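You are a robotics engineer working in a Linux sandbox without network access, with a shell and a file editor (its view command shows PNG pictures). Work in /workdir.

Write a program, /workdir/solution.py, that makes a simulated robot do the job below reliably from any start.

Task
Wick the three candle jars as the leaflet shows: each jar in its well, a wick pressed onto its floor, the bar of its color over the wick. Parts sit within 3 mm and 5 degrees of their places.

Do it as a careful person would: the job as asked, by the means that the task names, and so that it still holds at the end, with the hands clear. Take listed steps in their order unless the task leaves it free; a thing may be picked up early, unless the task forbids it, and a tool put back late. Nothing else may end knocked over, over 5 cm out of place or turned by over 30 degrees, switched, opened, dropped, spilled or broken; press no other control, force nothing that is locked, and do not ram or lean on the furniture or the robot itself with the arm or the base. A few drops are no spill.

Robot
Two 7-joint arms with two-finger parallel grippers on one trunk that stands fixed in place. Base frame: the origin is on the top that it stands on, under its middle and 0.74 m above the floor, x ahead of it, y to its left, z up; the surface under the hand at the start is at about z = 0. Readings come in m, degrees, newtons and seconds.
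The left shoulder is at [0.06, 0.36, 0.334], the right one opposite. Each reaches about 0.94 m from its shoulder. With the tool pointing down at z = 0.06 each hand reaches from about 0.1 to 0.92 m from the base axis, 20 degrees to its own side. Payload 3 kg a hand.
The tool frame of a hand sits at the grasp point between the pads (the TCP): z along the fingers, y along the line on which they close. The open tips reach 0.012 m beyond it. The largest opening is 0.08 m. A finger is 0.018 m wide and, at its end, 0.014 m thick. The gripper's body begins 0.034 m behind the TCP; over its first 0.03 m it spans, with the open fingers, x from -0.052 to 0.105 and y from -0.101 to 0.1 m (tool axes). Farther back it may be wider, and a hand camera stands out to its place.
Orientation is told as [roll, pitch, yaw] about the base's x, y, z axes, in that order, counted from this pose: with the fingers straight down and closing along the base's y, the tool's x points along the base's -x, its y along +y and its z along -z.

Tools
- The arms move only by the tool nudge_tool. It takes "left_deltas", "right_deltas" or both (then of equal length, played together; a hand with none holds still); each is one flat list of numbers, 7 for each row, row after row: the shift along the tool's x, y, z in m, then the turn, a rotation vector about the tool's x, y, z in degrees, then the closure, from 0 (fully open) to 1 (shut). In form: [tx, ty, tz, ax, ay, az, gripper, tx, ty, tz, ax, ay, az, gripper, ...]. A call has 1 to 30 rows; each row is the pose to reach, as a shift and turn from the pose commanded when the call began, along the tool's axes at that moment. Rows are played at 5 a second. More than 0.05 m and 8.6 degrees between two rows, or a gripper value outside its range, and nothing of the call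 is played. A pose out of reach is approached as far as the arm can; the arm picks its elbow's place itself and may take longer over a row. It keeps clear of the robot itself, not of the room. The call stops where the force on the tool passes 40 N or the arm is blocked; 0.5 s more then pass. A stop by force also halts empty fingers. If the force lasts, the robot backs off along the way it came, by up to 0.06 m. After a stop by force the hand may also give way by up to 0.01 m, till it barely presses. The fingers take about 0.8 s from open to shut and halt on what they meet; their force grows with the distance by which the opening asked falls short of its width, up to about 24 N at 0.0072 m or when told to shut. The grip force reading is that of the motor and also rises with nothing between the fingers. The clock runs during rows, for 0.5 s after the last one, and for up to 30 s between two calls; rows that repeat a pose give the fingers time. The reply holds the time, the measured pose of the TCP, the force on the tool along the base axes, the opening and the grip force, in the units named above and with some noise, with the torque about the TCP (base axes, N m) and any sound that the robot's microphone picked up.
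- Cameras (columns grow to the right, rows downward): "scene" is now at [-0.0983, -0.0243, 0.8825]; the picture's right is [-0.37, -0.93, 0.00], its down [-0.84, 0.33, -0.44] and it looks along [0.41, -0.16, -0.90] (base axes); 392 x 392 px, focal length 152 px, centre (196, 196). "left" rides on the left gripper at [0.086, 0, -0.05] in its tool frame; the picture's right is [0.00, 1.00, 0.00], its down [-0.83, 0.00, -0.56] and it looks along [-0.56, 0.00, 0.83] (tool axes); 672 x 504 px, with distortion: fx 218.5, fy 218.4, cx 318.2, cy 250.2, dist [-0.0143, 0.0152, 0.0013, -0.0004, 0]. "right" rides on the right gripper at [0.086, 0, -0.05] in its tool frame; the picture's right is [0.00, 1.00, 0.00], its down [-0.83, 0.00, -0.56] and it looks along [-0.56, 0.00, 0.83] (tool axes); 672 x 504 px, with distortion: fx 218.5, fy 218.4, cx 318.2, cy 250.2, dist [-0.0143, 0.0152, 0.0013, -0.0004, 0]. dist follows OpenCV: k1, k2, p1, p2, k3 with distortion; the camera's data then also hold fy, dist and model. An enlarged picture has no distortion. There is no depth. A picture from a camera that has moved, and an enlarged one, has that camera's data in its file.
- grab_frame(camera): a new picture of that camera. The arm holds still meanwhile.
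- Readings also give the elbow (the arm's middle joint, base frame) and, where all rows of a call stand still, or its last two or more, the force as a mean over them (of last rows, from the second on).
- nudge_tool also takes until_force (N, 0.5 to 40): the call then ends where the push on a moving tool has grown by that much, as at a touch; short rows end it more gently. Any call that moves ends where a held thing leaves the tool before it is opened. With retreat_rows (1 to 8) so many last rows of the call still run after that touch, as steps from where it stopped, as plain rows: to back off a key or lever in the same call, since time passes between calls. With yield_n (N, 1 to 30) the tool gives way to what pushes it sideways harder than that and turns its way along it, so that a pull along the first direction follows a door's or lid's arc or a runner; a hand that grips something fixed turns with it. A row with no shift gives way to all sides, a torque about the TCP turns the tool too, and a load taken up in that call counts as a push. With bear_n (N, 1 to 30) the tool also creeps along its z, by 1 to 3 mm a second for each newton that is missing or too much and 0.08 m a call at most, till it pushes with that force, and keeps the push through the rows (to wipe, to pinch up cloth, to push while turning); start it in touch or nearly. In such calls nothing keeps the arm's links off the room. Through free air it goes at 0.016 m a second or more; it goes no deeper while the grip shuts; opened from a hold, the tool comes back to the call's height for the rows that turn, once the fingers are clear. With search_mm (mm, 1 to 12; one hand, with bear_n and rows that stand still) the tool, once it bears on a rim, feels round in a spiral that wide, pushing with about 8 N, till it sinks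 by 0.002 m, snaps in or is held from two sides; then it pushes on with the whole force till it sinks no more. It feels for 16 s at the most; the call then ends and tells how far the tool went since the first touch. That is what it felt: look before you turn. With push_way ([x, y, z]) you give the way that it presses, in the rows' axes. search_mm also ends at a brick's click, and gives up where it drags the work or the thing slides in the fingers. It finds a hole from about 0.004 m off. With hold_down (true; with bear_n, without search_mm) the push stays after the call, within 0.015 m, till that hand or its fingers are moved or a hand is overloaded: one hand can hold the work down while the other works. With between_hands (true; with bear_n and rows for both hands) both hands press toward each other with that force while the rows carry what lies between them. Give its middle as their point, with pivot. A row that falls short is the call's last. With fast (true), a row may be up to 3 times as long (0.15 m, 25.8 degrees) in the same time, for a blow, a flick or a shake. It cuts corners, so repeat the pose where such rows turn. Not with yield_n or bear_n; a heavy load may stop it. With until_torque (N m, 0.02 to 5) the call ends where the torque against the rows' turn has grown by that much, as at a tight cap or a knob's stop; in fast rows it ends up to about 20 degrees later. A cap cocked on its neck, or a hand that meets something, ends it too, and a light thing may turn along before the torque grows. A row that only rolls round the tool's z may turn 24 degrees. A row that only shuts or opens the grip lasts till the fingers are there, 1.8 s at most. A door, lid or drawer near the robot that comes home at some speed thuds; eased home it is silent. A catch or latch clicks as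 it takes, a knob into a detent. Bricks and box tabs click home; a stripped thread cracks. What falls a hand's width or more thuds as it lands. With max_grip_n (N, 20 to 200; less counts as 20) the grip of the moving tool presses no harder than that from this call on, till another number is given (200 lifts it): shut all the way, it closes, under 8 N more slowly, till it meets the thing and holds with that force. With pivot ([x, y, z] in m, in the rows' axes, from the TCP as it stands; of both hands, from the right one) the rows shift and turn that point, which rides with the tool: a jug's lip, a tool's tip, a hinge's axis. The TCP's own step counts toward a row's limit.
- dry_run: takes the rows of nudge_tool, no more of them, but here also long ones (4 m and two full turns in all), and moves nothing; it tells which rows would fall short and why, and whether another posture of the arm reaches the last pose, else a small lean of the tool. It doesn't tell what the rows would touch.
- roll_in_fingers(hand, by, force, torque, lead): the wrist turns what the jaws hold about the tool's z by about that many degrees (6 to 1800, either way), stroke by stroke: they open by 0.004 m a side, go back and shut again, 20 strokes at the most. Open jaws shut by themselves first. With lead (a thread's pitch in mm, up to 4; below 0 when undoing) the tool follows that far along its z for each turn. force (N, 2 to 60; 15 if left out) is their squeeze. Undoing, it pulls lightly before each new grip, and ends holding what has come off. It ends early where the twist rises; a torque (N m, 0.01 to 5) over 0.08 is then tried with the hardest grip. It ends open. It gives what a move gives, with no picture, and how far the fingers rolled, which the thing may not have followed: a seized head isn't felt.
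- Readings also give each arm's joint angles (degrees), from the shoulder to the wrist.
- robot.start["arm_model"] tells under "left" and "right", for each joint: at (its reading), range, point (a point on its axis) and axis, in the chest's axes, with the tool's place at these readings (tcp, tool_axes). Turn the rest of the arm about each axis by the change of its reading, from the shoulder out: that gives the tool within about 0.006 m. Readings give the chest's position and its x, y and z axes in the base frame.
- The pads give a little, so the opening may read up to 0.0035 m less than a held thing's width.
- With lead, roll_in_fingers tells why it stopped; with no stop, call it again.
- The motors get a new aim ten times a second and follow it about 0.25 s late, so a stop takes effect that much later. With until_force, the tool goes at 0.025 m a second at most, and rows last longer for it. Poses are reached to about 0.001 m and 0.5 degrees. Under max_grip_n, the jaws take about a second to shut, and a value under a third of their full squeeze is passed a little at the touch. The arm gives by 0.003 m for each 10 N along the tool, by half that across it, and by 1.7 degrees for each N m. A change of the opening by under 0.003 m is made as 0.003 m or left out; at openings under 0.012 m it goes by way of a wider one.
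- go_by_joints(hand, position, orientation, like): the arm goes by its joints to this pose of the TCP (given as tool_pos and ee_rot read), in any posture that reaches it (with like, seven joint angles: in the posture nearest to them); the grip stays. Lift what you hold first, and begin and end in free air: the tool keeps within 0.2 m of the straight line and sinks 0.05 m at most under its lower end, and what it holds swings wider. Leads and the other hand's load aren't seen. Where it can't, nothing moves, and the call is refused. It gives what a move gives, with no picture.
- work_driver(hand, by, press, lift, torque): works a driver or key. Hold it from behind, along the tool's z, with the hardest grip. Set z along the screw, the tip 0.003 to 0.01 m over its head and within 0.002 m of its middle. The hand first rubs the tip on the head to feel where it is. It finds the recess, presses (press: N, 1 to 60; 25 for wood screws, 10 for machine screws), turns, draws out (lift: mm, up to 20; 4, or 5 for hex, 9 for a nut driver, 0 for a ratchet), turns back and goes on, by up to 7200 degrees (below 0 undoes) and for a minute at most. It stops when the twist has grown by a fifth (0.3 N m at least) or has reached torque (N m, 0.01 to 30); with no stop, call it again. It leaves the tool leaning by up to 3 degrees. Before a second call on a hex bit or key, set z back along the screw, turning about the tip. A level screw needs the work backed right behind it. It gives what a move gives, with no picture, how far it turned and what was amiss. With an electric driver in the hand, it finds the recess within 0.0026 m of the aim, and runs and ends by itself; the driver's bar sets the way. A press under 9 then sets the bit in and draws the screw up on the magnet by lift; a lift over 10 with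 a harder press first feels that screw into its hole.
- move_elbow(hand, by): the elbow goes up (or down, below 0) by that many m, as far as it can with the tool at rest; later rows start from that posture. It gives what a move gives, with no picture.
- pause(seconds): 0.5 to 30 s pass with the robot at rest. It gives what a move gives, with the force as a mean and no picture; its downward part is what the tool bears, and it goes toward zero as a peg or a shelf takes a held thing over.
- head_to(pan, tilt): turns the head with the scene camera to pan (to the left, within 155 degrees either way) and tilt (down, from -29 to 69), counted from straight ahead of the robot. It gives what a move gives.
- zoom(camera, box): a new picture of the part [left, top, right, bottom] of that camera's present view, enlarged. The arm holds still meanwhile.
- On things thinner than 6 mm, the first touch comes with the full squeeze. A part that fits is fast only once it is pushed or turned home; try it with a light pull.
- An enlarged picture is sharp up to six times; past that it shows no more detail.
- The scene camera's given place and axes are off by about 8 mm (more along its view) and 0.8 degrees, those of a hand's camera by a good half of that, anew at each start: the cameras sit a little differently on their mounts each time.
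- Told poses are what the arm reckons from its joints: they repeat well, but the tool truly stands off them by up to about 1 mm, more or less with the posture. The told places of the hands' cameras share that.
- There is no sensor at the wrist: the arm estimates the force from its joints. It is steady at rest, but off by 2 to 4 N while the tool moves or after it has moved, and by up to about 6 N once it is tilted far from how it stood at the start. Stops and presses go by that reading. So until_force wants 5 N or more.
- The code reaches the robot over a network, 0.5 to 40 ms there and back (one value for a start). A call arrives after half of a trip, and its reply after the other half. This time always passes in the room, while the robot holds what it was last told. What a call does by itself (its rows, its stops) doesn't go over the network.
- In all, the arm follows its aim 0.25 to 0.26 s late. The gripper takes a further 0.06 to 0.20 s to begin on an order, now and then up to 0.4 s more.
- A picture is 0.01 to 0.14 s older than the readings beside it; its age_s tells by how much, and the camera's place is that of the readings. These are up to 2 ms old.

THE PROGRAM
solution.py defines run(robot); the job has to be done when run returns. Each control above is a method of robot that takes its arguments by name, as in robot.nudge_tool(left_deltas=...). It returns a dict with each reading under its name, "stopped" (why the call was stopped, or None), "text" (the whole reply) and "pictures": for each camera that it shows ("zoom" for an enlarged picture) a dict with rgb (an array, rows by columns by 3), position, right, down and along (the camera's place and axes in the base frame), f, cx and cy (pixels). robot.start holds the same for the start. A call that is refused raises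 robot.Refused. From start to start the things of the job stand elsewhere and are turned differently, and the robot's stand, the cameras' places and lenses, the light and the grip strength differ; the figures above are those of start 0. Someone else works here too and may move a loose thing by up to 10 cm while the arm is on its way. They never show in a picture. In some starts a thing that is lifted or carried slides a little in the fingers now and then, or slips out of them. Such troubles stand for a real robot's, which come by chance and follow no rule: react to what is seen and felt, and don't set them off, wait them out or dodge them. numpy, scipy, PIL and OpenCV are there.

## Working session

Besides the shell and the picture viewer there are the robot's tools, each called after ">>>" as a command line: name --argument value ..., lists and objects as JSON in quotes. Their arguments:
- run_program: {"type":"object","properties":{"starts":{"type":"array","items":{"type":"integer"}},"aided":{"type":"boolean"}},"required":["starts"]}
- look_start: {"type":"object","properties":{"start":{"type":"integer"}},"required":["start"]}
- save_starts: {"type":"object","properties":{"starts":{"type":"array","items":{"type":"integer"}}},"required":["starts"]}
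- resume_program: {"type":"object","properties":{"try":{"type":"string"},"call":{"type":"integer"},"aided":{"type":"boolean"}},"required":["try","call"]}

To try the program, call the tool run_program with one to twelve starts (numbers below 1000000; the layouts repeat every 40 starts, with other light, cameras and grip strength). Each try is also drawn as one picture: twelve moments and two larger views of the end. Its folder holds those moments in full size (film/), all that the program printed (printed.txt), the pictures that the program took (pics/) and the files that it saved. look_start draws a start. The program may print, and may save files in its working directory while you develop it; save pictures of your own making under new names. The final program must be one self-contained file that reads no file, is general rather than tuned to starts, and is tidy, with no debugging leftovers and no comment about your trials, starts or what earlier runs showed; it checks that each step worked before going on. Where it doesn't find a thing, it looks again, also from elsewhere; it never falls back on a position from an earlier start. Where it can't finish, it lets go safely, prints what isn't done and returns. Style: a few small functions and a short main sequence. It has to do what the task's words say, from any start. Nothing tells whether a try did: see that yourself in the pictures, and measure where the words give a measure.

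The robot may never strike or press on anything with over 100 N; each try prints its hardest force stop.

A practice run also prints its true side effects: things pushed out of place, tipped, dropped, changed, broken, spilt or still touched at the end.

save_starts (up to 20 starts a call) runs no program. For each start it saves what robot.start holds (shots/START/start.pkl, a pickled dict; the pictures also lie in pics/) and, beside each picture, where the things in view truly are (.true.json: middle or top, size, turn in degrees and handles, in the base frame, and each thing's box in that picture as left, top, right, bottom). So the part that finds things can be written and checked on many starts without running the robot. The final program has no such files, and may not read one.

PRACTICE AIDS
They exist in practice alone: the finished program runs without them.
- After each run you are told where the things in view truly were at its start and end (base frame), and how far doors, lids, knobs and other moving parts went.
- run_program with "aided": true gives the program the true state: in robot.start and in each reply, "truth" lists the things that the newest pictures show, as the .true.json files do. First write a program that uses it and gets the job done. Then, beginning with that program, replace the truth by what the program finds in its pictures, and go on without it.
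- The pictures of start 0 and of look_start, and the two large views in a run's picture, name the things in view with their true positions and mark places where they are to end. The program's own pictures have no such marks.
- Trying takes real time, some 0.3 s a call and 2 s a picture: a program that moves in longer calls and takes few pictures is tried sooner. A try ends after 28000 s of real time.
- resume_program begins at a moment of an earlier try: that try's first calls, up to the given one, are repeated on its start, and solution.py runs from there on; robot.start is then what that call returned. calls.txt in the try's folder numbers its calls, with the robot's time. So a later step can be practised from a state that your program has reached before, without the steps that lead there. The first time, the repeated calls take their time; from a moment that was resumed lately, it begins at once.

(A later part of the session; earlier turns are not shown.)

```bash
cd /workdir; ls; wc -l src/*.py; cat build.sh; cat src/a_head.py
```

```text
build.sh
data.py
devlib.py
drawl.py
exp.py
feas.py
final.py
fit_tray.py
kin.py
lg.sh
m_scene0.png
m_scene1.png
mont.py
old.py
pics
rec0.pkl
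rec1.pkl
rl.py
runs
servo.pkl
shots
slides.py
slips.py
solution.py
src
src_v015
src_v016
src_v023
start0
summ.py
summ.txt
t.py
t10.py
t11.py
t12.py
t13.py
t14.py
t15.py
t16.py
t17.py
t18.py
t19.py
t2.py
t20.py
t21.py
t22.py
t23.py
t24.py
t25.py
t26.py
t27.py
t28.py
t29.py
t3.py
t30.py
t31.py
t32.py
t33.py
t34.py
t35.py
t36.py
t37.py
t38.py
t4.py
t40.py
t41.py
t42.py
t43.py
t44.py
t5.py
t6.py
t7.py
t8.py
t9.py
trayall.py
trays.pkl
v.png
v1.png
   99 src/a_head.py
  280 src/b_vision.py
  212 src/c_arm.py
  625 src/d_task.py
   99 src/z_dev.py
 1315 total
#!/bin/bash
cd /workdir
cat src/a_head.py src/b_vision.py src/c_arm.py src/d_task.py > final.py
if [ "$1" = final ]; then cp final.py solution.py; else cat final.py src/z_dev.py > solution.py; fi
python3 -c "import ast;ast.parse(open('solution.py').read())" && python3 -B -c "import solution" && wc -l final.py
"""Wick three candle jars: the jars into their wells, a wick into each, then the bars.

A pose is [x, y, z, yaw, tilt] in metres and degrees; the tilt is about the pose's own y.
The hand's frame sits at the TCP, with z up the fingers and y along the closing line. The hand
works tilted, so that the arm reaches in close to its shoulder, the camera looks straight down
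and a wick's end passes beside the palm.
"""
import contextlib
import copy
import itertools

import cv2
import numpy as np
from scipy import ndimage
from scipy.optimize import least_squares
from scipy.spatial.transform import Rotation

# Colour: jar radius, jar height, place of its well along the tray.
JARS = {"green": (0.0255, 0.058, -0.005),
        "orange": (0.0225, 0.046, -0.095),
        "blue": (0.0285, 0.070, 0.092)}
TRAY_TOP, WELL_FLOOR, JAR_FLOOR, JAR_WALL = 0.024, 0.010, 0.007, 0.0034
TABLE = ((-0.2, 0.95), (-0.85, 0.85))
SCREWS = np.array([[x, y, 0.025] for x in (-0.034, 0.034) for y in (-0.135, 0.135)])
WICK_LENGTH, BAR_HEIGHT, BAR_FEET = 0.092, 0.015, 0.007
SOCKETS = [[0, y, 0.006] for y in (-0.055, 0, 0.055)]
FULLY_OPEN = 0.08
TILTS = (30, 39, 48)
ENOUGH_ROOM = 0.003
# Where the hand looks for things: distance from its shoulder, bearing toward the other arm.
LOOKOUTS = [(0.26, 75), (0.3, 20), (0.48, -10), (0.28, -40), (0.58, 10), (0.42, 70), (0.2, 110)]


class Trouble(Exception):
    """A step did not work out."""


class NoRoom(Trouble):
    """The hand has no clear way to where it is wanted."""


# ---------------------------------------------------------------- geometry

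def frame(pose):
    """The 4 x 4 matrix of a pose, or those of a list of poses."""
    pose = np.asarray(pose, float)
    matrix = np.tile(np.eye(4), pose.shape[:-1] + (1, 1))
    matrix[..., :3, :3] = Rotation.from_euler("ZY", pose[..., 3:], degrees=True).as_matrix()
    matrix[..., :3, 3] = pose[..., :3]
    return matrix


def pose_of(matrix):
    """The pose nearest to a matrix, or those of a list of matrices."""
    yaw = np.arctan2(-matrix[..., 0, 1], matrix[..., 1, 1])
    tilt = np.arctan2(-matrix[..., 2, 0], matrix[..., 2, 2])
    return np.concatenate([matrix[..., :3, 3], np.degrees(np.stack([yaw, tilt], -1))], -1)


def unit(vectors):
    return vectors / np.linalg.norm(vectors, axis=-1, keepdims=True)


def rigid(shift, turn):
    matrix = np.eye(4)
    matrix[:3, :3], matrix[:3, 3] = turn.as_matrix(), shift
    return matrix


def apply(matrix, points):
    return np.asarray(points) @ matrix[..., :3, :3].swapaxes(-1, -2) + matrix[..., None, :3, 3]


def raised(pose, by):
    return pose + np.array([0, 0, by, 0, 0])


def shifted(pose, ahead, aside=0.0):
    """A pose moved on the level, along and across its yaw."""
    cos, sin = np.cos(np.radians(pose[3])), np.sin(np.radians(pose[3]))
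    return pose + np.array([ahead * cos - aside * sin, ahead * sin + aside * cos, 0, 0, 0])


def wrap(angle, period=360):
    return (angle + period / 2) % period - period / 2


def grid(*axes):
    return np.array(list(itertools.product(*axes)), float)


def box_faces(x, y, z, step=0.008):
    """Points on the faces of a box with these spans."""
    points = grid(*[np.linspace(low, high, 2 + int((high - low) / step)) for low, high in (x, y, z)])
    return points[np.isin(points[:, 0], x) | np.isin(points[:, 1], y) | np.isin(points[:, 2], z)]


def apart(a, b):
    return np.hypot(a[0] - b[0], a[1] - b[1])
```

```bash
cd /workdir; cat src/b_vision.py
```

```text
# ---------------------------------------------------------------- shapes

def ring(radius, low, high, count=36, centre=(0, 0), hole=False):
    """Outline of a cylinder, as rows of [x, y, low z, high z, normal x, normal y]."""
    angle = np.linspace(0, 2 * np.pi, count, endpoint=False)
    normal = np.column_stack([np.cos(angle), np.sin(angle)])
    return np.column_stack([centre + radius * normal, np.full(count, low), np.full(count, high),
                            -normal if hole else normal])


def block(width, length, low, high, count=14, arch=0.0):
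    """Outline of a block that is long in y; `arch` is the gap under its long sides."""
    along = np.linspace(-0.38 if arch else -0.47, 0.38 if arch else 0.47, count) * length
    across = np.linspace(-0.4, 0.4, max(5, count // 3)) * width
    return np.array([[s * width / 2, y, low + arch, high, s, 0] for s in (-1, 1) for y in along]
                    + [[x, s * length / 2, low, high, 0, s] for s in (-1, 1) for x in across])


class Shape:
    """What a thing looks like: its colour, its outline, and the flanks of a cylinder."""

    def __init__(self, colour, outline, flank_radius=0.0, flank_heights=()):
        self.colour, self.outline = colour, outline
        self.flank_radius, self.flank_heights = flank_radius, np.array(flank_heights)
        self.height = outline[:, 3].max()
        self.corners = grid(*[(column.min(), column.max()) for column in
                              (outline[:, 0], outline[:, 1], outline[:, 2:4])])
        self.surface = box_faces(*self.corners[[0, -1]].T)

    def box(self, pose, margin):
        """The corners of the box around the shape at a pose."""
        return apply(frame(pose), self.corners + margin * np.sign(self.corners - self.corners.mean(0)))

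    def resting(self, tilts):
        """The height of the shape's foot while it touches the table at these tilts."""
        tilts, x, z = np.radians(tilts)[..., None], np.tile(self.outline[:, 0], 2), self.outline[:, 2:4].T.ravel()
        return (x * np.sin(tilts) - z * np.cos(tilts)).max(-1)

    def silhouette(self, eyes):
        """Points on the silhouette and their outward normals, for each place of the eye."""
        xy, normal = self.outline[:, :2], self.outline[:, 4:]
        facing = ((eyes[:, None, :2] - xy) * normal).sum(-1) > 0
        z = np.where(facing, self.outline[:, 2], self.outline[:, 3])
        side, view = np.where(eyes[:, 2:] < z, -1, 1)[..., None], unit(eyes - [0, 0, self.height / 2])
        points = [np.dstack([xy * side, z])]
        normals = [unit(np.dstack([normal * side * abs(view[:, None, 2:]), -view[:, :2] @ normal.T]))]
        distance = np.hypot(eyes[:, 0], eyes[:, 1])
        swing = np.arccos(np.minimum(1, self.flank_radius / np.maximum(distance, 1e-6)))
        for sign in (-1, 1):
            angle = np.arctan2(eyes[:, 1], eyes[:, 0]) + sign * swing
            out = np.column_stack([np.cos(angle), np.sin(angle), 0 * angle])[:, None]
            points.append(out * self.flank_radius + self.flank_heights[:, None] * [0, 0, 1])
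            normals.append(out + 0 * points[-1])
        return np.hstack(points), np.hstack(normals)


def jar_shapes(colour):
    """A jar as a patch of colour, in detail, and as it shows in any stance."""
    radius, height, _ = JARS[colour]
    outside, flanks = ring(radius, 0.0005, height - 0.001, 48), np.linspace(0.15, 0.85, 5) * height
    inside = [ring(radius - wall, z, z, count) for wall, z, count in
              ((JAR_WALL, JAR_FLOOR, 24), (JAR_WALL, height - 0.001, 48), (0, height - 0.001, 24))]
    detail = Shape("any", np.vstack([outside, *inside]), radius, flanks)
    return Shape(colour, outside, radius, flanks), detail, detail


def bar_shapes(colour, length):
    """A bar as a patch of colour, in detail, and as it shows in any stance."""
    outside, top = block(0.02, length, 0, BAR_HEIGHT, arch=BAR_FEET), block(0.02, length, BAR_HEIGHT, BAR_HEIGHT)
    hole, hole_below = (ring(0.00225, z, z, 20, hole=True) for z in (BAR_HEIGHT, BAR_FEET))
    feet = [[x, y * length / 2, 0, BAR_HEIGHT, np.sign(x), 0]
            for x in (-0.01, 0.01) for y in (-0.96, -0.92, -0.88, 0.88, 0.92, 0.96)]
    return Shape(colour, outside), *(Shape("any", np.vstack([outside, feet, hole, more])) for more in (top, hole_below))


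def leaflet_shape():
    """The foot and the slanted sides of the leaflet, which leans back along its x."""
    foot = [[0, y, 0, 0, -1, 0] for y in np.linspace(-0.2, 0.2, 24)]
    sides = [[0.572 * z, s * 0.21, z, z, 0, s] for s in (-1, 1) for z in np.linspace(0.03, 0.25, 10)]
    return Shape("card", np.array(foot + sides))


TRAY = Shape("wood", block(0.088, 0.29, 0, TRAY_TOP, 30))
SCREW = Shape("wood", ring(0.0035, 0, 0, 16, hole=True))
WELLS = Shape("any", np.vstack([ring(radius + 0.0024, TRAY_TOP, TRAY_TOP, centre=(0, y), hole=True)
                                for radius, _, y in JARS.values()]))
HOLDER = [Shape(colour, block(0.05, 0.17, 0, 0.014, 20)) for colour in ("brown", "any", "any")]
WICK = (Shape("cream", ring(0.0015, 0.001, 0.091, 8), 0.0015, np.linspace(0.005, 0.087, 24)),
        Shape("pale", np.vstack([ring(0.0101, 0.0005, 0.001, 36), ring(0.0018, 0.088, 0.0905, 16)]),
              0.0015, np.linspace(0.012, 0.05, 8)),
        Shape("any", ring(0.01, 0, 0.001, 24), 0.0015, np.linspace(0.012, 0.09, 12)))
LEAFLET = leaflet_shape()


# ---------------------------------------------------------------- seeing

def colour_map(rgb, colour):
    """How strongly each pixel shows a colour; a step of 1 is a clear edge."""
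    total = rgb.sum(-1) + 0.1
    r, g, b = np.moveaxis(rgb, -1, 0) / total
    if colour == "any":
        return np.dstack([3 * np.log(total), 12 * (r - b), 12 * (g - b)])
    if colour == "pale":
        return 3 * np.log(total) - 8 * np.ptp(rgb, axis=-1) / total
    if colour == "cream":
        glare = 1.5 * np.maximum(total - 1.8, 0)
        shares = [50 * (r - b) + glare, 25 * (0.13 - r + b), 100 * (r - g + 0.02), 5 * (total - 1)]
        cream = np.clip(np.min([cv2.GaussianBlur(share, (0, 0), 0.8) for share in shares], 0), 0, 1.5)
        return ndimage.grey_opening(cream, 3) - ndimage.grey_opening(cream, 21)
    if colour == "card":
        return ndimage.grey_closing(3 * np.log(total) + 8 * np.clip(r - b, 0, 0.06), 15)
    strength = {"orange": 12 * (r - g), "blue": 8 * (b - r), "green": 12 * (g - np.maximum(r, b)),
                "brown": 20 * np.minimum(r - g, 0.1), "wood": 12 * np.minimum(g - b, 0.15)}
    return np.maximum(strength[colour], 0)


class Picture:
    """An undistorted, white-balanced picture with the place of its camera."""

    def __init__(self, data, white=255.0, correction=np.eye(4)):
        self.rgb = (data["rgb"] / white).astype(np.float32)
        self.f, self.centre = data["f"], np.array([data["cx"], data["cy"]])
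        self.told = np.eye(4)
        self.told[:3] = np.column_stack([data[k] for k in ("right", "down", "along", "position")])
        self.eye = self.told @ correction
        self.maps = {}

    def pixels(self, points, eye=None):
        eye = self.eye if eye is None else eye
        seen = (points - eye[:3, 3]) @ eye[:3, :3]
        return self.centre + self.f * seen[..., :2] / np.maximum(seen[..., 2:], 1e-3)

    def sample(self, image, points):
        """The image's values at a 2-d array of points; NaN out of view."""
        where = np.clip(self.pixels(points) - 0.5, -9, 9999).astype(np.float32)
        return cv2.remap(image, where, None, cv2.INTER_LINEAR, borderValue=(np.nan,) * 4)

    def grey(self, around):
        """The colour of the table top about a place, for the white balance."""
        spots = grid(*[np.linspace(-0.15, 0.15, 31)] * 2, [0]) + [*around[:2], 0]
        return np.nanmedian(self.sample(self.rgb, spots[None])[0], axis=0) * 255 * 2

    def without(self, points):
        """The picture with all greyed out that lies within the hull of these points."""
        rest, hull = copy.copy(self), cv2.convexHull(np.clip(self.pixels(points), -9999, 9999).astype(np.int32))
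        rest.rgb, rest.maps = cv2.fillConvexPoly(self.rgb.copy(), hull, (0.5, 0.5, 0.5)), {}
        return rest

    def map(self, colour, blur):
        blur = round(float(np.clip(blur, 0.5, 12)), 1)
        if (colour, blur) not in self.maps:
            self.maps[colour, blur] = cv2.GaussianBlur(colour_map(self.rgb, colour), (0, 0), blur)
        return self.maps[colour, blur]

    def score(self, shape, poses, width, within=np.eye(4), limit=np.tanh):
        """How much of the shape's silhouette shows as an edge, for each pose (up to 1)."""
        frames = within @ frame(poses)
        eyes = apply(np.linalg.inv(frames), self.eye[None, :3, 3])[:, 0]
        points, normals = shape.silhouette(eyes)
        pixel = np.median(np.linalg.norm(eyes, axis=1)) / self.f
        width = max(width, pixel)
        image = self.map(shape.colour, 0.6 * width / pixel)
        step = (self.sample(image, apply(frames, points - min(width, shape.flank_radius or 1) * normals))
                - self.sample(image, apply(frames, points + width * normals)))
        if step.ndim == 3:
            step = np.linalg.norm(step, axis=2)
        return np.nan_to_num(limit(step)).mean(1)

    def fit(self, shape, pose, reach, finest=0.0005, within=np.eye(4)):
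        """The best pose within about `reach` (one for each coordinate) of a guess, and its score."""
        pose, step = np.array(pose, float), np.array(reach, float) / 2
        moves = grid(*[(0, -1, 1, -2, 2) if r else (0,) for r in reach])
        for _ in range(14):
            poses = pose + moves * step
            best = self.score(shape, poses, max(step[:2].max(), finest), within, np.arcsinh).argmax()
            pose = poses[best]
            if abs(moves[best]).max() < 2 or step[:2].max() > 0.002:
                step = step / 2
            if step[:2].max() < finest / 8:
                break
        return pose, self.score(shape, [pose], max(finest, 0.0012), within)[0]

    def fit_held(self, shape, within, height):
        """How far a thing that is held at a height has slid from the frame that it last had, and the score."""
        def span(limit, step):
            return np.arange(-limit, limit + step / 2, step)

        def about_foot(moves):
            return moves + height * (np.array([0, 0, 1, 0, 0]) - np.pad(frame(moves)[:, :3, 2], ((0, 0), (0, 2))))

        def ranked(moves, width):
            scores = np.hstack([self.score(shape, about_foot(part), width, within, np.arcsinh)
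                                for part in np.array_split(moves, 1 + len(moves) // 1000)])
            scores -= abs(moves) @ [15, 15, 15, 0, 0.02]
            return moves[np.argsort(-scores)], scores.max()

        wide = grid(span(0.009, 0.001), span(0.0005, 0.001), span(0.0105, 0.0015) - 0.0045, [0], span(15, 1.5))
        fine = grid(span(0.0008, 0.0002), span(0.0008, 0.0004), span(0.001, 0.0005), [0], span(1, 0.5))
        stayed, as_before = ranked(fine, 0.0003)
        slid, anew = ranked(np.vstack(ranked(wide, 0.0006)[0][:6, None] + fine), 0.0003)
        slide = about_foot((slid if anew > 1.1 * as_before else stayed)[:1])
        return slide[0], self.score(shape, slide, 0.0008, within)[0]

    def spots(self, shape, size, area=TABLE):
        """The places on the table where the shape's colour stands out most."""
        cell = size / 4
        ground = np.stack(np.meshgrid(np.arange(*area[0], cell), np.arange(*area[1], cell),
                                      [shape.height * 0.8], indexing="ij"), -1)[:, :, 0]
        top = self.sample(self.map(shape.colour, 1), ground)
        top = np.minimum(np.nan_to_num(top), 3)
        blob = cv2.GaussianBlur(top, (0, 0), 1.5) - 0.7 * cv2.GaussianBlur(top, (0, 0), 6)
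        peaks = (blob == ndimage.maximum_filter(blob, 5)) & (blob > 0.2)
        return ground[peaks][np.argsort(-blob[peaks])[:12]]

    def search(self, shape, size, turns, area=TABLE):
        """The best match of a shape anywhere on the table, and its score."""
        offsets = np.arange(-4, 5) * size / 5
        near = grid(offsets, offsets, [0], turns, [0])
        rough = []
        for x, y, _ in self.spots(shape, size, area):
            scores = self.score(shape, near + [x, y, 0, 0, 0], size / 5)
            rough.append((scores.max(), near[scores.argmax()] + [x, y, 0, 0, 0]))
        reach = [size / 4, size / 4, 0, 8 * (len(turns) > 1), 0]
        fits = [self.fit(shape, pose, reach, 0.001) for _, pose in sorted(rough, key=lambda r: -r[0])[:3]]
        return max(fits, key=lambda fit: fit[1], default=(None, 0))

    def leaflet(self):
        """The leaflet's pose; it faces the robot, so its x points away from it."""
        best = []
        for yaw in range(-76, 77, 4):
            poses = grid(np.arange(0.25, 0.7, 0.01), np.arange(-0.3, 0.3, 0.01), [0], [yaw], [0])
            scores = self.score(LEAFLET, poses, 0.007)
            best.append((scores.max(), poses[scores.argmax()]))
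        fits = [self.fit(LEAFLET, pose, [0.01, 0.01, 0, 3, 0], 0.003)
                for _, pose in sorted(best, key=lambda b: -b[0])[:5]]
        return max(fits, key=lambda fit: fit[1])


def fit_tumbled(pictures, shapes, places, highest):
    """The best match of a thing in any stance, with its middle near one of these places, and its score."""
    def scores(poses, width, shapes, limit):
        return np.mean([picture.score(shape, poses, width, limit=limit) for picture in pictures for shape in shapes], 0)

    if not len(pictures) * len(places):
        return None, 0
    random, half, kept = np.random.default_rng(0), shapes[0].height / 2, 0
    middles = np.hstack([random.choice(places, 8000), random.uniform(-180, 180, (8000, 2))])
    for width in np.geomspace(0.007, 0.0006, 24):
        noise, axes = width * random.normal(size=(len(middles), 7)), frame(middles)[:, :3, 2]
        noise[:, 3] *= 3 ** random.uniform(0, 2, len(middles))
        noise[:, 4] += random.choice([0] * 9 + [90, 180, 270], len(middles)) / 1500
        noise[:kept] = 0
        middles += noise[:, :5] * [0.6, 0.6, 0.6, 700, 1500]
        middles[:, :3] += 2 * noise[:, 5:6] * unit(middles[:, :3] - pictures[0].eye[:3, 3]) + noise[:, 6:] * axes
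        down = np.pad(half * frame(middles)[:, :3, 2], ((0, 0), (0, 2)))
        poses, lowest = pose_of(frame(middles - down)), shapes[-1].resting(middles[:, 4])
        poses[:, 2] = np.clip(poses[:, 2], lowest, lowest + highest)
        best = np.argsort(-scores(poses, width, shapes[:1 + (width < 0.004)], np.arcsinh))[:50]
        middles, kept = np.tile((poses + down)[best], (20, 1)), len(best)
    return poses[best[0]], scores(poses[best[:1]], 0.0012, shapes, np.tanh)[0]


def cream_places(pictures, around):
    """The places near a spot where the pictures agree best on the colour of a wick."""
    cells = grid(*[np.arange(-0.13, 0.13, 0.002)] * 2, np.arange(0.004, 0.11, 0.003)) + [*around[:2], 0]
    shown = [picture.sample(picture.map("cream", 2), cells.reshape(130, -1, 3)) for picture in pictures]
    return cells[np.argsort(-np.tanh(np.nan_to_num(shown)).sum(0).ravel())[:5000]]


def mouth_up(pictures, jar, pose):
    """A lying jar's pose, or the one turned end over end: whichever has its mouth where the pictures show one."""
    def evidence(pose):
        eyes = apply(np.linalg.inv(frame(pose)), [picture.eye[:3, 3] for picture in pictures])
        shown = [picture.score(mouth, [pose], 0.0008)[0] - 0.6 for picture in pictures]
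        return np.maximum(unit(eyes - [0, 0, jar.height])[:, 2], 0) @ shown

    mouth = Shape("any", ring(jar.flank_radius - JAR_WALL, jar.height - 0.001, jar.height - 0.001))
    return max(pose, pose_of(frame(pose) @ frame([0, 0, jar.height, 180, 180])), key=evidence)
```

```bash
cd /workdir; cat src/c_arm.py
```

```text
# ---------------------------------------------------------------- keeping clear

PALM = np.vstack([box_faces((-0.021, 0.021), (-0.102, 0.102), (0.034, 0.06)),
                  box_faces((-0.03, 0.03), (-0.102, 0.102), (0.06, 0.11), 0.016),
                  box_faces((0.02, 0.053), (-0.018, 0.018), (0.038, 0.078)),
                  box_faces((-0.11, -0.04), (-0.018, 0.018), (0.04, 0.078), 0.012),
                  box_faces((-0.045, 0.045), (-0.09, 0.09), (0.1, 0.145), 0.03),
                  box_faces((-0.048, 0.048), (-0.048, 0.048), (0.145, 0.29), 0.03)])


def hand_points(opening):
    finger = np.vstack([box_faces((-0.009, 0.009), (0, 0.014), (-0.012, 0.008)),
                        box_faces((-0.011, 0.011), (0.004, 0.026), (0.008, 0.034))])
    return np.vstack([PALM, *[(finger + [0, opening / 2, 0]) * [1, side, 1] for side in (-1, 1)]])


# An obstacle: its pose, its half width and half length, the radius around these, its height.
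ROBOT = [([0, 0, 0, 0, 0], 0, 0, 0.054, 0.05),
         ([-0.02, 0, 0, 0, 0], 0.09, 0.03, 0, 0.115),
         ([0.015, 0, 0, 0, -8], 0, 0, 0.03, 1),
         *[([0.01, y, 0, 0, 0], 0.09, 0.08, 0.02, 0.025) for y in (-0.36, 0.36)],
         *[([0.02, y, 0, 0, 0], 0.04, 0, 0.075, 0.15) for y in (-0.36, 0.36)],
         *[([0.06, y, 0, 0, 0], 0, 0, 0.075, 0.45) for y in (-0.36, 0.36)]]

# How a way may leave the plain one: its rise, its bulge to one side, the skew of that, the lag of its turn.
DETOURS = np.vstack([grid([0, 0.008], [0, 0.04, -0.04, 0.08, -0.08, 0.12, -0.12], [0, -0.8, 0.8], [0]),
                     grid([0.025, 0.05, 0.075, 0.1, 0.13, 0.17, 0.22, 0.3], [0, 0.07, -0.07], [0], [0, 0.6, -0.6])])
DETOURS = DETOURS[(DETOURS[:, 1] != 0) | (DETOURS[:, 2] == 0)]


def clearance(points, obstacles):
    """For each set of points, its least distance from the obstacles (0.1 at the most)."""
    least = np.full(len(points), 0.1)
    for pose, half_x, half_y, radius, top in obstacles:
        x, y, z = np.moveaxis(apply(np.linalg.inv(frame(pose)), points), -1, 0)
        x, y = abs(x) - half_x, abs(y) - half_y
        aside = np.where((x > 0) & (y > 0), np.hypot(x, y), np.maximum(x, y))
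        least = np.minimum(least, np.maximum(aside - radius, abs(z - top / 2) - top / 2).min(1))
    return least


def line(start, end, stride=0.03):
    """Evenly spaced poses after `start`, up to `end`."""
    step = end - start
    step[3] = wrap(step[3])
    count = 1 + int(max(np.linalg.norm(step[:3]) / stride, np.linalg.norm(step[3:]) / 7))
    return start + step * np.linspace(0, 1, count + 1)[1:, None]


# ---------------------------------------------------------------- the robot

class Camera:
    """Takes enlarged pictures, which are free of distortion."""

    def __init__(self, robot, name):
        self.robot, self.name = robot, name
        self.lens = Picture(robot.start["pictures"][name])
        self.white, self.correction = None, np.eye(4)

    def shoot(self, points=None, eye=None):
        """A picture that frames the points, or the whole view."""
        size = self.lens.rgb.shape[1::-1]
        box = np.array([(0, 0), size])
        if points is not None:
            pixels = np.clip(self.lens.pixels(points, eye @ self.correction), 8, np.subtract(size, 8))
            box = np.array([pixels.min(0) - 8, pixels.max(0) + 8])
        data = self.robot.zoom(camera=self.name, box=box.astype(int).ravel().tolist())["pictures"]["zoom"]
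        if self.white is None:
            self.white = Picture(data).grey([0.3, 0])
        return Picture(data, self.white, self.correction)


class Arm:
    """The moves of one arm, its fingers and its camera."""

    def __init__(self, robot, side):
        self.robot, self.side, self.sign = robot, side, 1 if side == "left" else -1
        self.shoulder = np.array([0.06, 0.36 * self.sign, 0.334])
        self.opening = FULLY_OPEN
        self.read(robot.start)
        self.aim = self.at
        self.camera = Camera(robot, side)
        self.mount = np.linalg.inv(self.at) @ self.camera.lens.told

    def read(self, reply):
        turn = Rotation.from_euler("xyz", reply[self.side + "_ee_rot"], degrees=True)
        self.at = rigid(reply[self.side + "_tool_pos"], turn)
        self.pose, self.width = pose_of(self.at), reply[self.side + "_grip_width"]
        self.stopped, self.text, self.joints = reply["stopped"], reply["text"], reply[self.side + "_joint angles"]

    def look(self, points=None):
        return self.camera.shoot(points, self.at @ self.mount)

    def rows(self, frames):
        steps, flip = np.linalg.inv(self.aim) @ frames, [-1, 1, -1]
        turns = Rotation.from_matrix(steps[:, :3, :3]).as_rotvec(degrees=True)
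        closure = np.full(len(steps), 1 - self.opening / FULLY_OPEN)
        rows = np.column_stack([steps[:, :3, 3] * flip, turns * flip, closure])
        return {self.side + "_deltas": rows.ravel().tolist()}

    def follow(self, poses, **options):
        """Play these poses, and tell whether the hand got to the last one."""
        for part in np.array_split(poses, 1 + len(poses) // 22):
            self.read(self.robot.nudge_tool(**self.rows(frame(part)), **options))
            miss = self.pose - part[-1]
            miss[3] = wrap(miss[3])
            if self.stopped or np.linalg.norm(miss[:3]) > 0.005 or abs(miss[3:]).max() > 2:
                self.aim = frame(self.pose)
                return False
            self.aim = frame(part[-1] + 0.4 * miss)
        return True

    def go(self, pose, stride=0.03, **options):
        return self.follow(line(pose_of(self.aim), pose, stride), **options)

    def settle(self, pose):
        """Go to a pose nearby, as exactly as the arm can."""
        for _ in range(4):
            if not self.go(pose, 0.015):
                raise Trouble("the arm was held up")
            if apart(self.pose, pose) < 0.0006:
                return

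    def fingers(self, opening):
        self.opening = min(opening, FULLY_OPEN)
        self.read(self.robot.nudge_tool(**self.rows(self.aim[None])))

    def polar(self, poses):
        """Distance and bearing from the shoulder, z, yaw counted from that bearing, and tilt."""
        x, y, z, yaw, tilt = np.asarray(poses).T
        x, y, middle = x - self.shoulder[0], y - self.shoulder[1], -45 * self.sign
        bearing = np.degrees(np.arctan2(y, x))
        return np.array([np.hypot(x, y), bearing, z, wrap(yaw - bearing - middle) + middle, tilt]).T

    def unpolar(self, polar):
        distance, bearing, z, yaw, tilt = np.asarray(polar).T
        x, y = distance * np.cos(np.radians(bearing)), distance * np.sin(np.radians(bearing))
        return np.array([x + self.shoulder[0], y + self.shoulder[1], z, yaw + bearing, tilt]).T

    def wrists(self, frames):
        """For each frame of the hand, points along the wrist's axis, and its distance from the shoulder."""
        up, flange = frames[:, :3, 2], apply(frames, [[0, 0, 0.207]])[:, 0]
        across = unit(np.cross(up, (flange - self.shoulder) * [1, 1, 0]))
        wrist = flange + 0.088 * np.cross(up, across)
        return (wrist[:, None] + across[:, None] * np.array([[-0.07], [0], [0.07]]),
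                np.linalg.norm(wrist - self.shoulder, axis=1))

    def room(self, poses, points, obstacles):
        """The clearance of hand and wrist at each pose; -1 where it is out of reach."""
        frames, room = frame(poses), np.full(len(poses), -1.0)
        points, (wrists, span) = apply(frames, points), self.wrists(frames)
        twist = self.polar(poses)[:, 3] + 45 * self.sign
        able = (span > 0.18) & (span < 0.7) & (abs(twist) < 155) & (points[..., 2].min(1) > 0.002)
        room[able] = np.minimum(clearance(points[able], obstacles), clearance(wrists[able], obstacles) - 0.06)
        return room

    def ease(self, poses):
        """1 for a pose that the arm takes with ease; less for a twisted or straight wrist, a folded or long arm."""
        span, twist = self.wrists(frame(poses))[1], self.polar(poses)[:, 3]
        outward = -np.sin(np.radians(poses[:, 4])) * np.cos(np.radians(twist))
        strain = ((twist / 100) ** 2 + abs(poses[:, 4] - TILTS[0]) / 15 + np.maximum(outward, 0) / 0.1
                  + np.maximum(0.23 - span, 0) / 0.012 + np.maximum(span - 0.65, 0) / 0.025)
        return 1 / (1 + 0.1 * strain)

    def can_follow(self, poses):
        picked = np.unique(np.linspace(0, len(poses) - 1, 30).round().astype(int))
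        return "fall short" not in self.robot.dry_run(**self.rows(frame(poses[picked])))["text"]

    def sweep(self, goal, rise, bulge, skew, lag):
        """Poses on a curve around the shoulder, from here to the goal, with one of the DETOURS."""
        start, end = self.polar(self.pose), self.polar(goal)
        share, across = np.linspace(0, 1, 400)[:, None], [goal[1] - self.pose[1], self.pose[0] - goal[0], 1e-6]
        poses = self.unpolar(start + share * (end - start))
        poses[:, :3] += bulge * np.sin(np.pi * (share + skew * share * (1 - share))) * unit(across)
        poses[:, 2] = np.maximum(poses[:, 2], min(start[2], end[2]) + rise)
        turned = np.clip(share * (1 + abs(lag)) - max(lag, 0), 0, 1)
        poses[:, 3:] = poses[0, 3:] + turned * (poses[-1, 3:] - poses[0, 3:])
        steps = np.diff(poses, axis=0)
        size = np.maximum(np.linalg.norm(steps[:, :3], axis=1) / 0.028, np.linalg.norm(steps[:, 3:], axis=1) / 6)
        counted = np.r_[0, np.cumsum(size)]
        way = poses[np.searchsorted(counted, np.linspace(0, counted[-1], 2 + int(counted[-1])))]
        return np.vstack([line(self.pose, way[0]), way[1:], line(way[-1], goal)])

    def ways(self, goal, points, obstacles):
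        """Clear ways to a pose, the low, plain and roomy ones first; near its ends a way may be as tight as they."""
        ends, choices = np.array([self.pose, goal]), itertools.product((0.015, 0.008, ENOUGH_ROOM), DETOURS)
        at_ends = np.maximum(self.room(ends, points, obstacles), [-1, -ENOUGH_ROOM]) - 0.003
        for wanted, detour in sorted(choices, key=lambda c: abs(c[1]) @ [1, 0.12, 0.001, 0.02] - 18 * c[0]):
            way = self.sweep(goal, *detour)
            near = np.linalg.norm(way[:, None, :2] - ends[:, :2], axis=2) < 0.08
            needed = np.where(near, np.minimum(at_ends, wanted), wanted).min(1)
            if all((self.room(way, some, obstacles) > needed).all() for some in (points[::11], points)):
                yield way

    def route(self, goal, points, obstacles, then):
        """A clear way to a pose that the arm can take, and go on from to `then`; or None."""
        ways = itertools.islice(self.ways(goal, points, obstacles), 0, 12, 2)
        return next((way for way in ways if self.can_follow(np.vstack([way, then]))), None)

    def unwind(self):
        """Where the elbow or the wrist has swung round so that the arm cannot go on, return to the usual posture."""
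        rest = self.unpolar([0.3, -45 * self.sign, 0.35, 0, TILTS[0]])
        for _ in range(5):
            if max(abs(self.joints[2]), abs(self.joints[4])) < 70 or self.can_follow(self.sweep(rest, 0, 0, 0, 0)):
                return
            self.go(np.r_[self.pose[:2], rest[2], self.pose[3:]])
            with contextlib.suppress(self.robot.Refused):
                self.read(self.robot.go_by_joints(hand=self.side, position=rest[:3].tolist(),
                                                  orientation=[0, rest[4], rest[3]], like=[45, -15, 0, 140, 0, 90, 0]))
                self.aim = self.at
```

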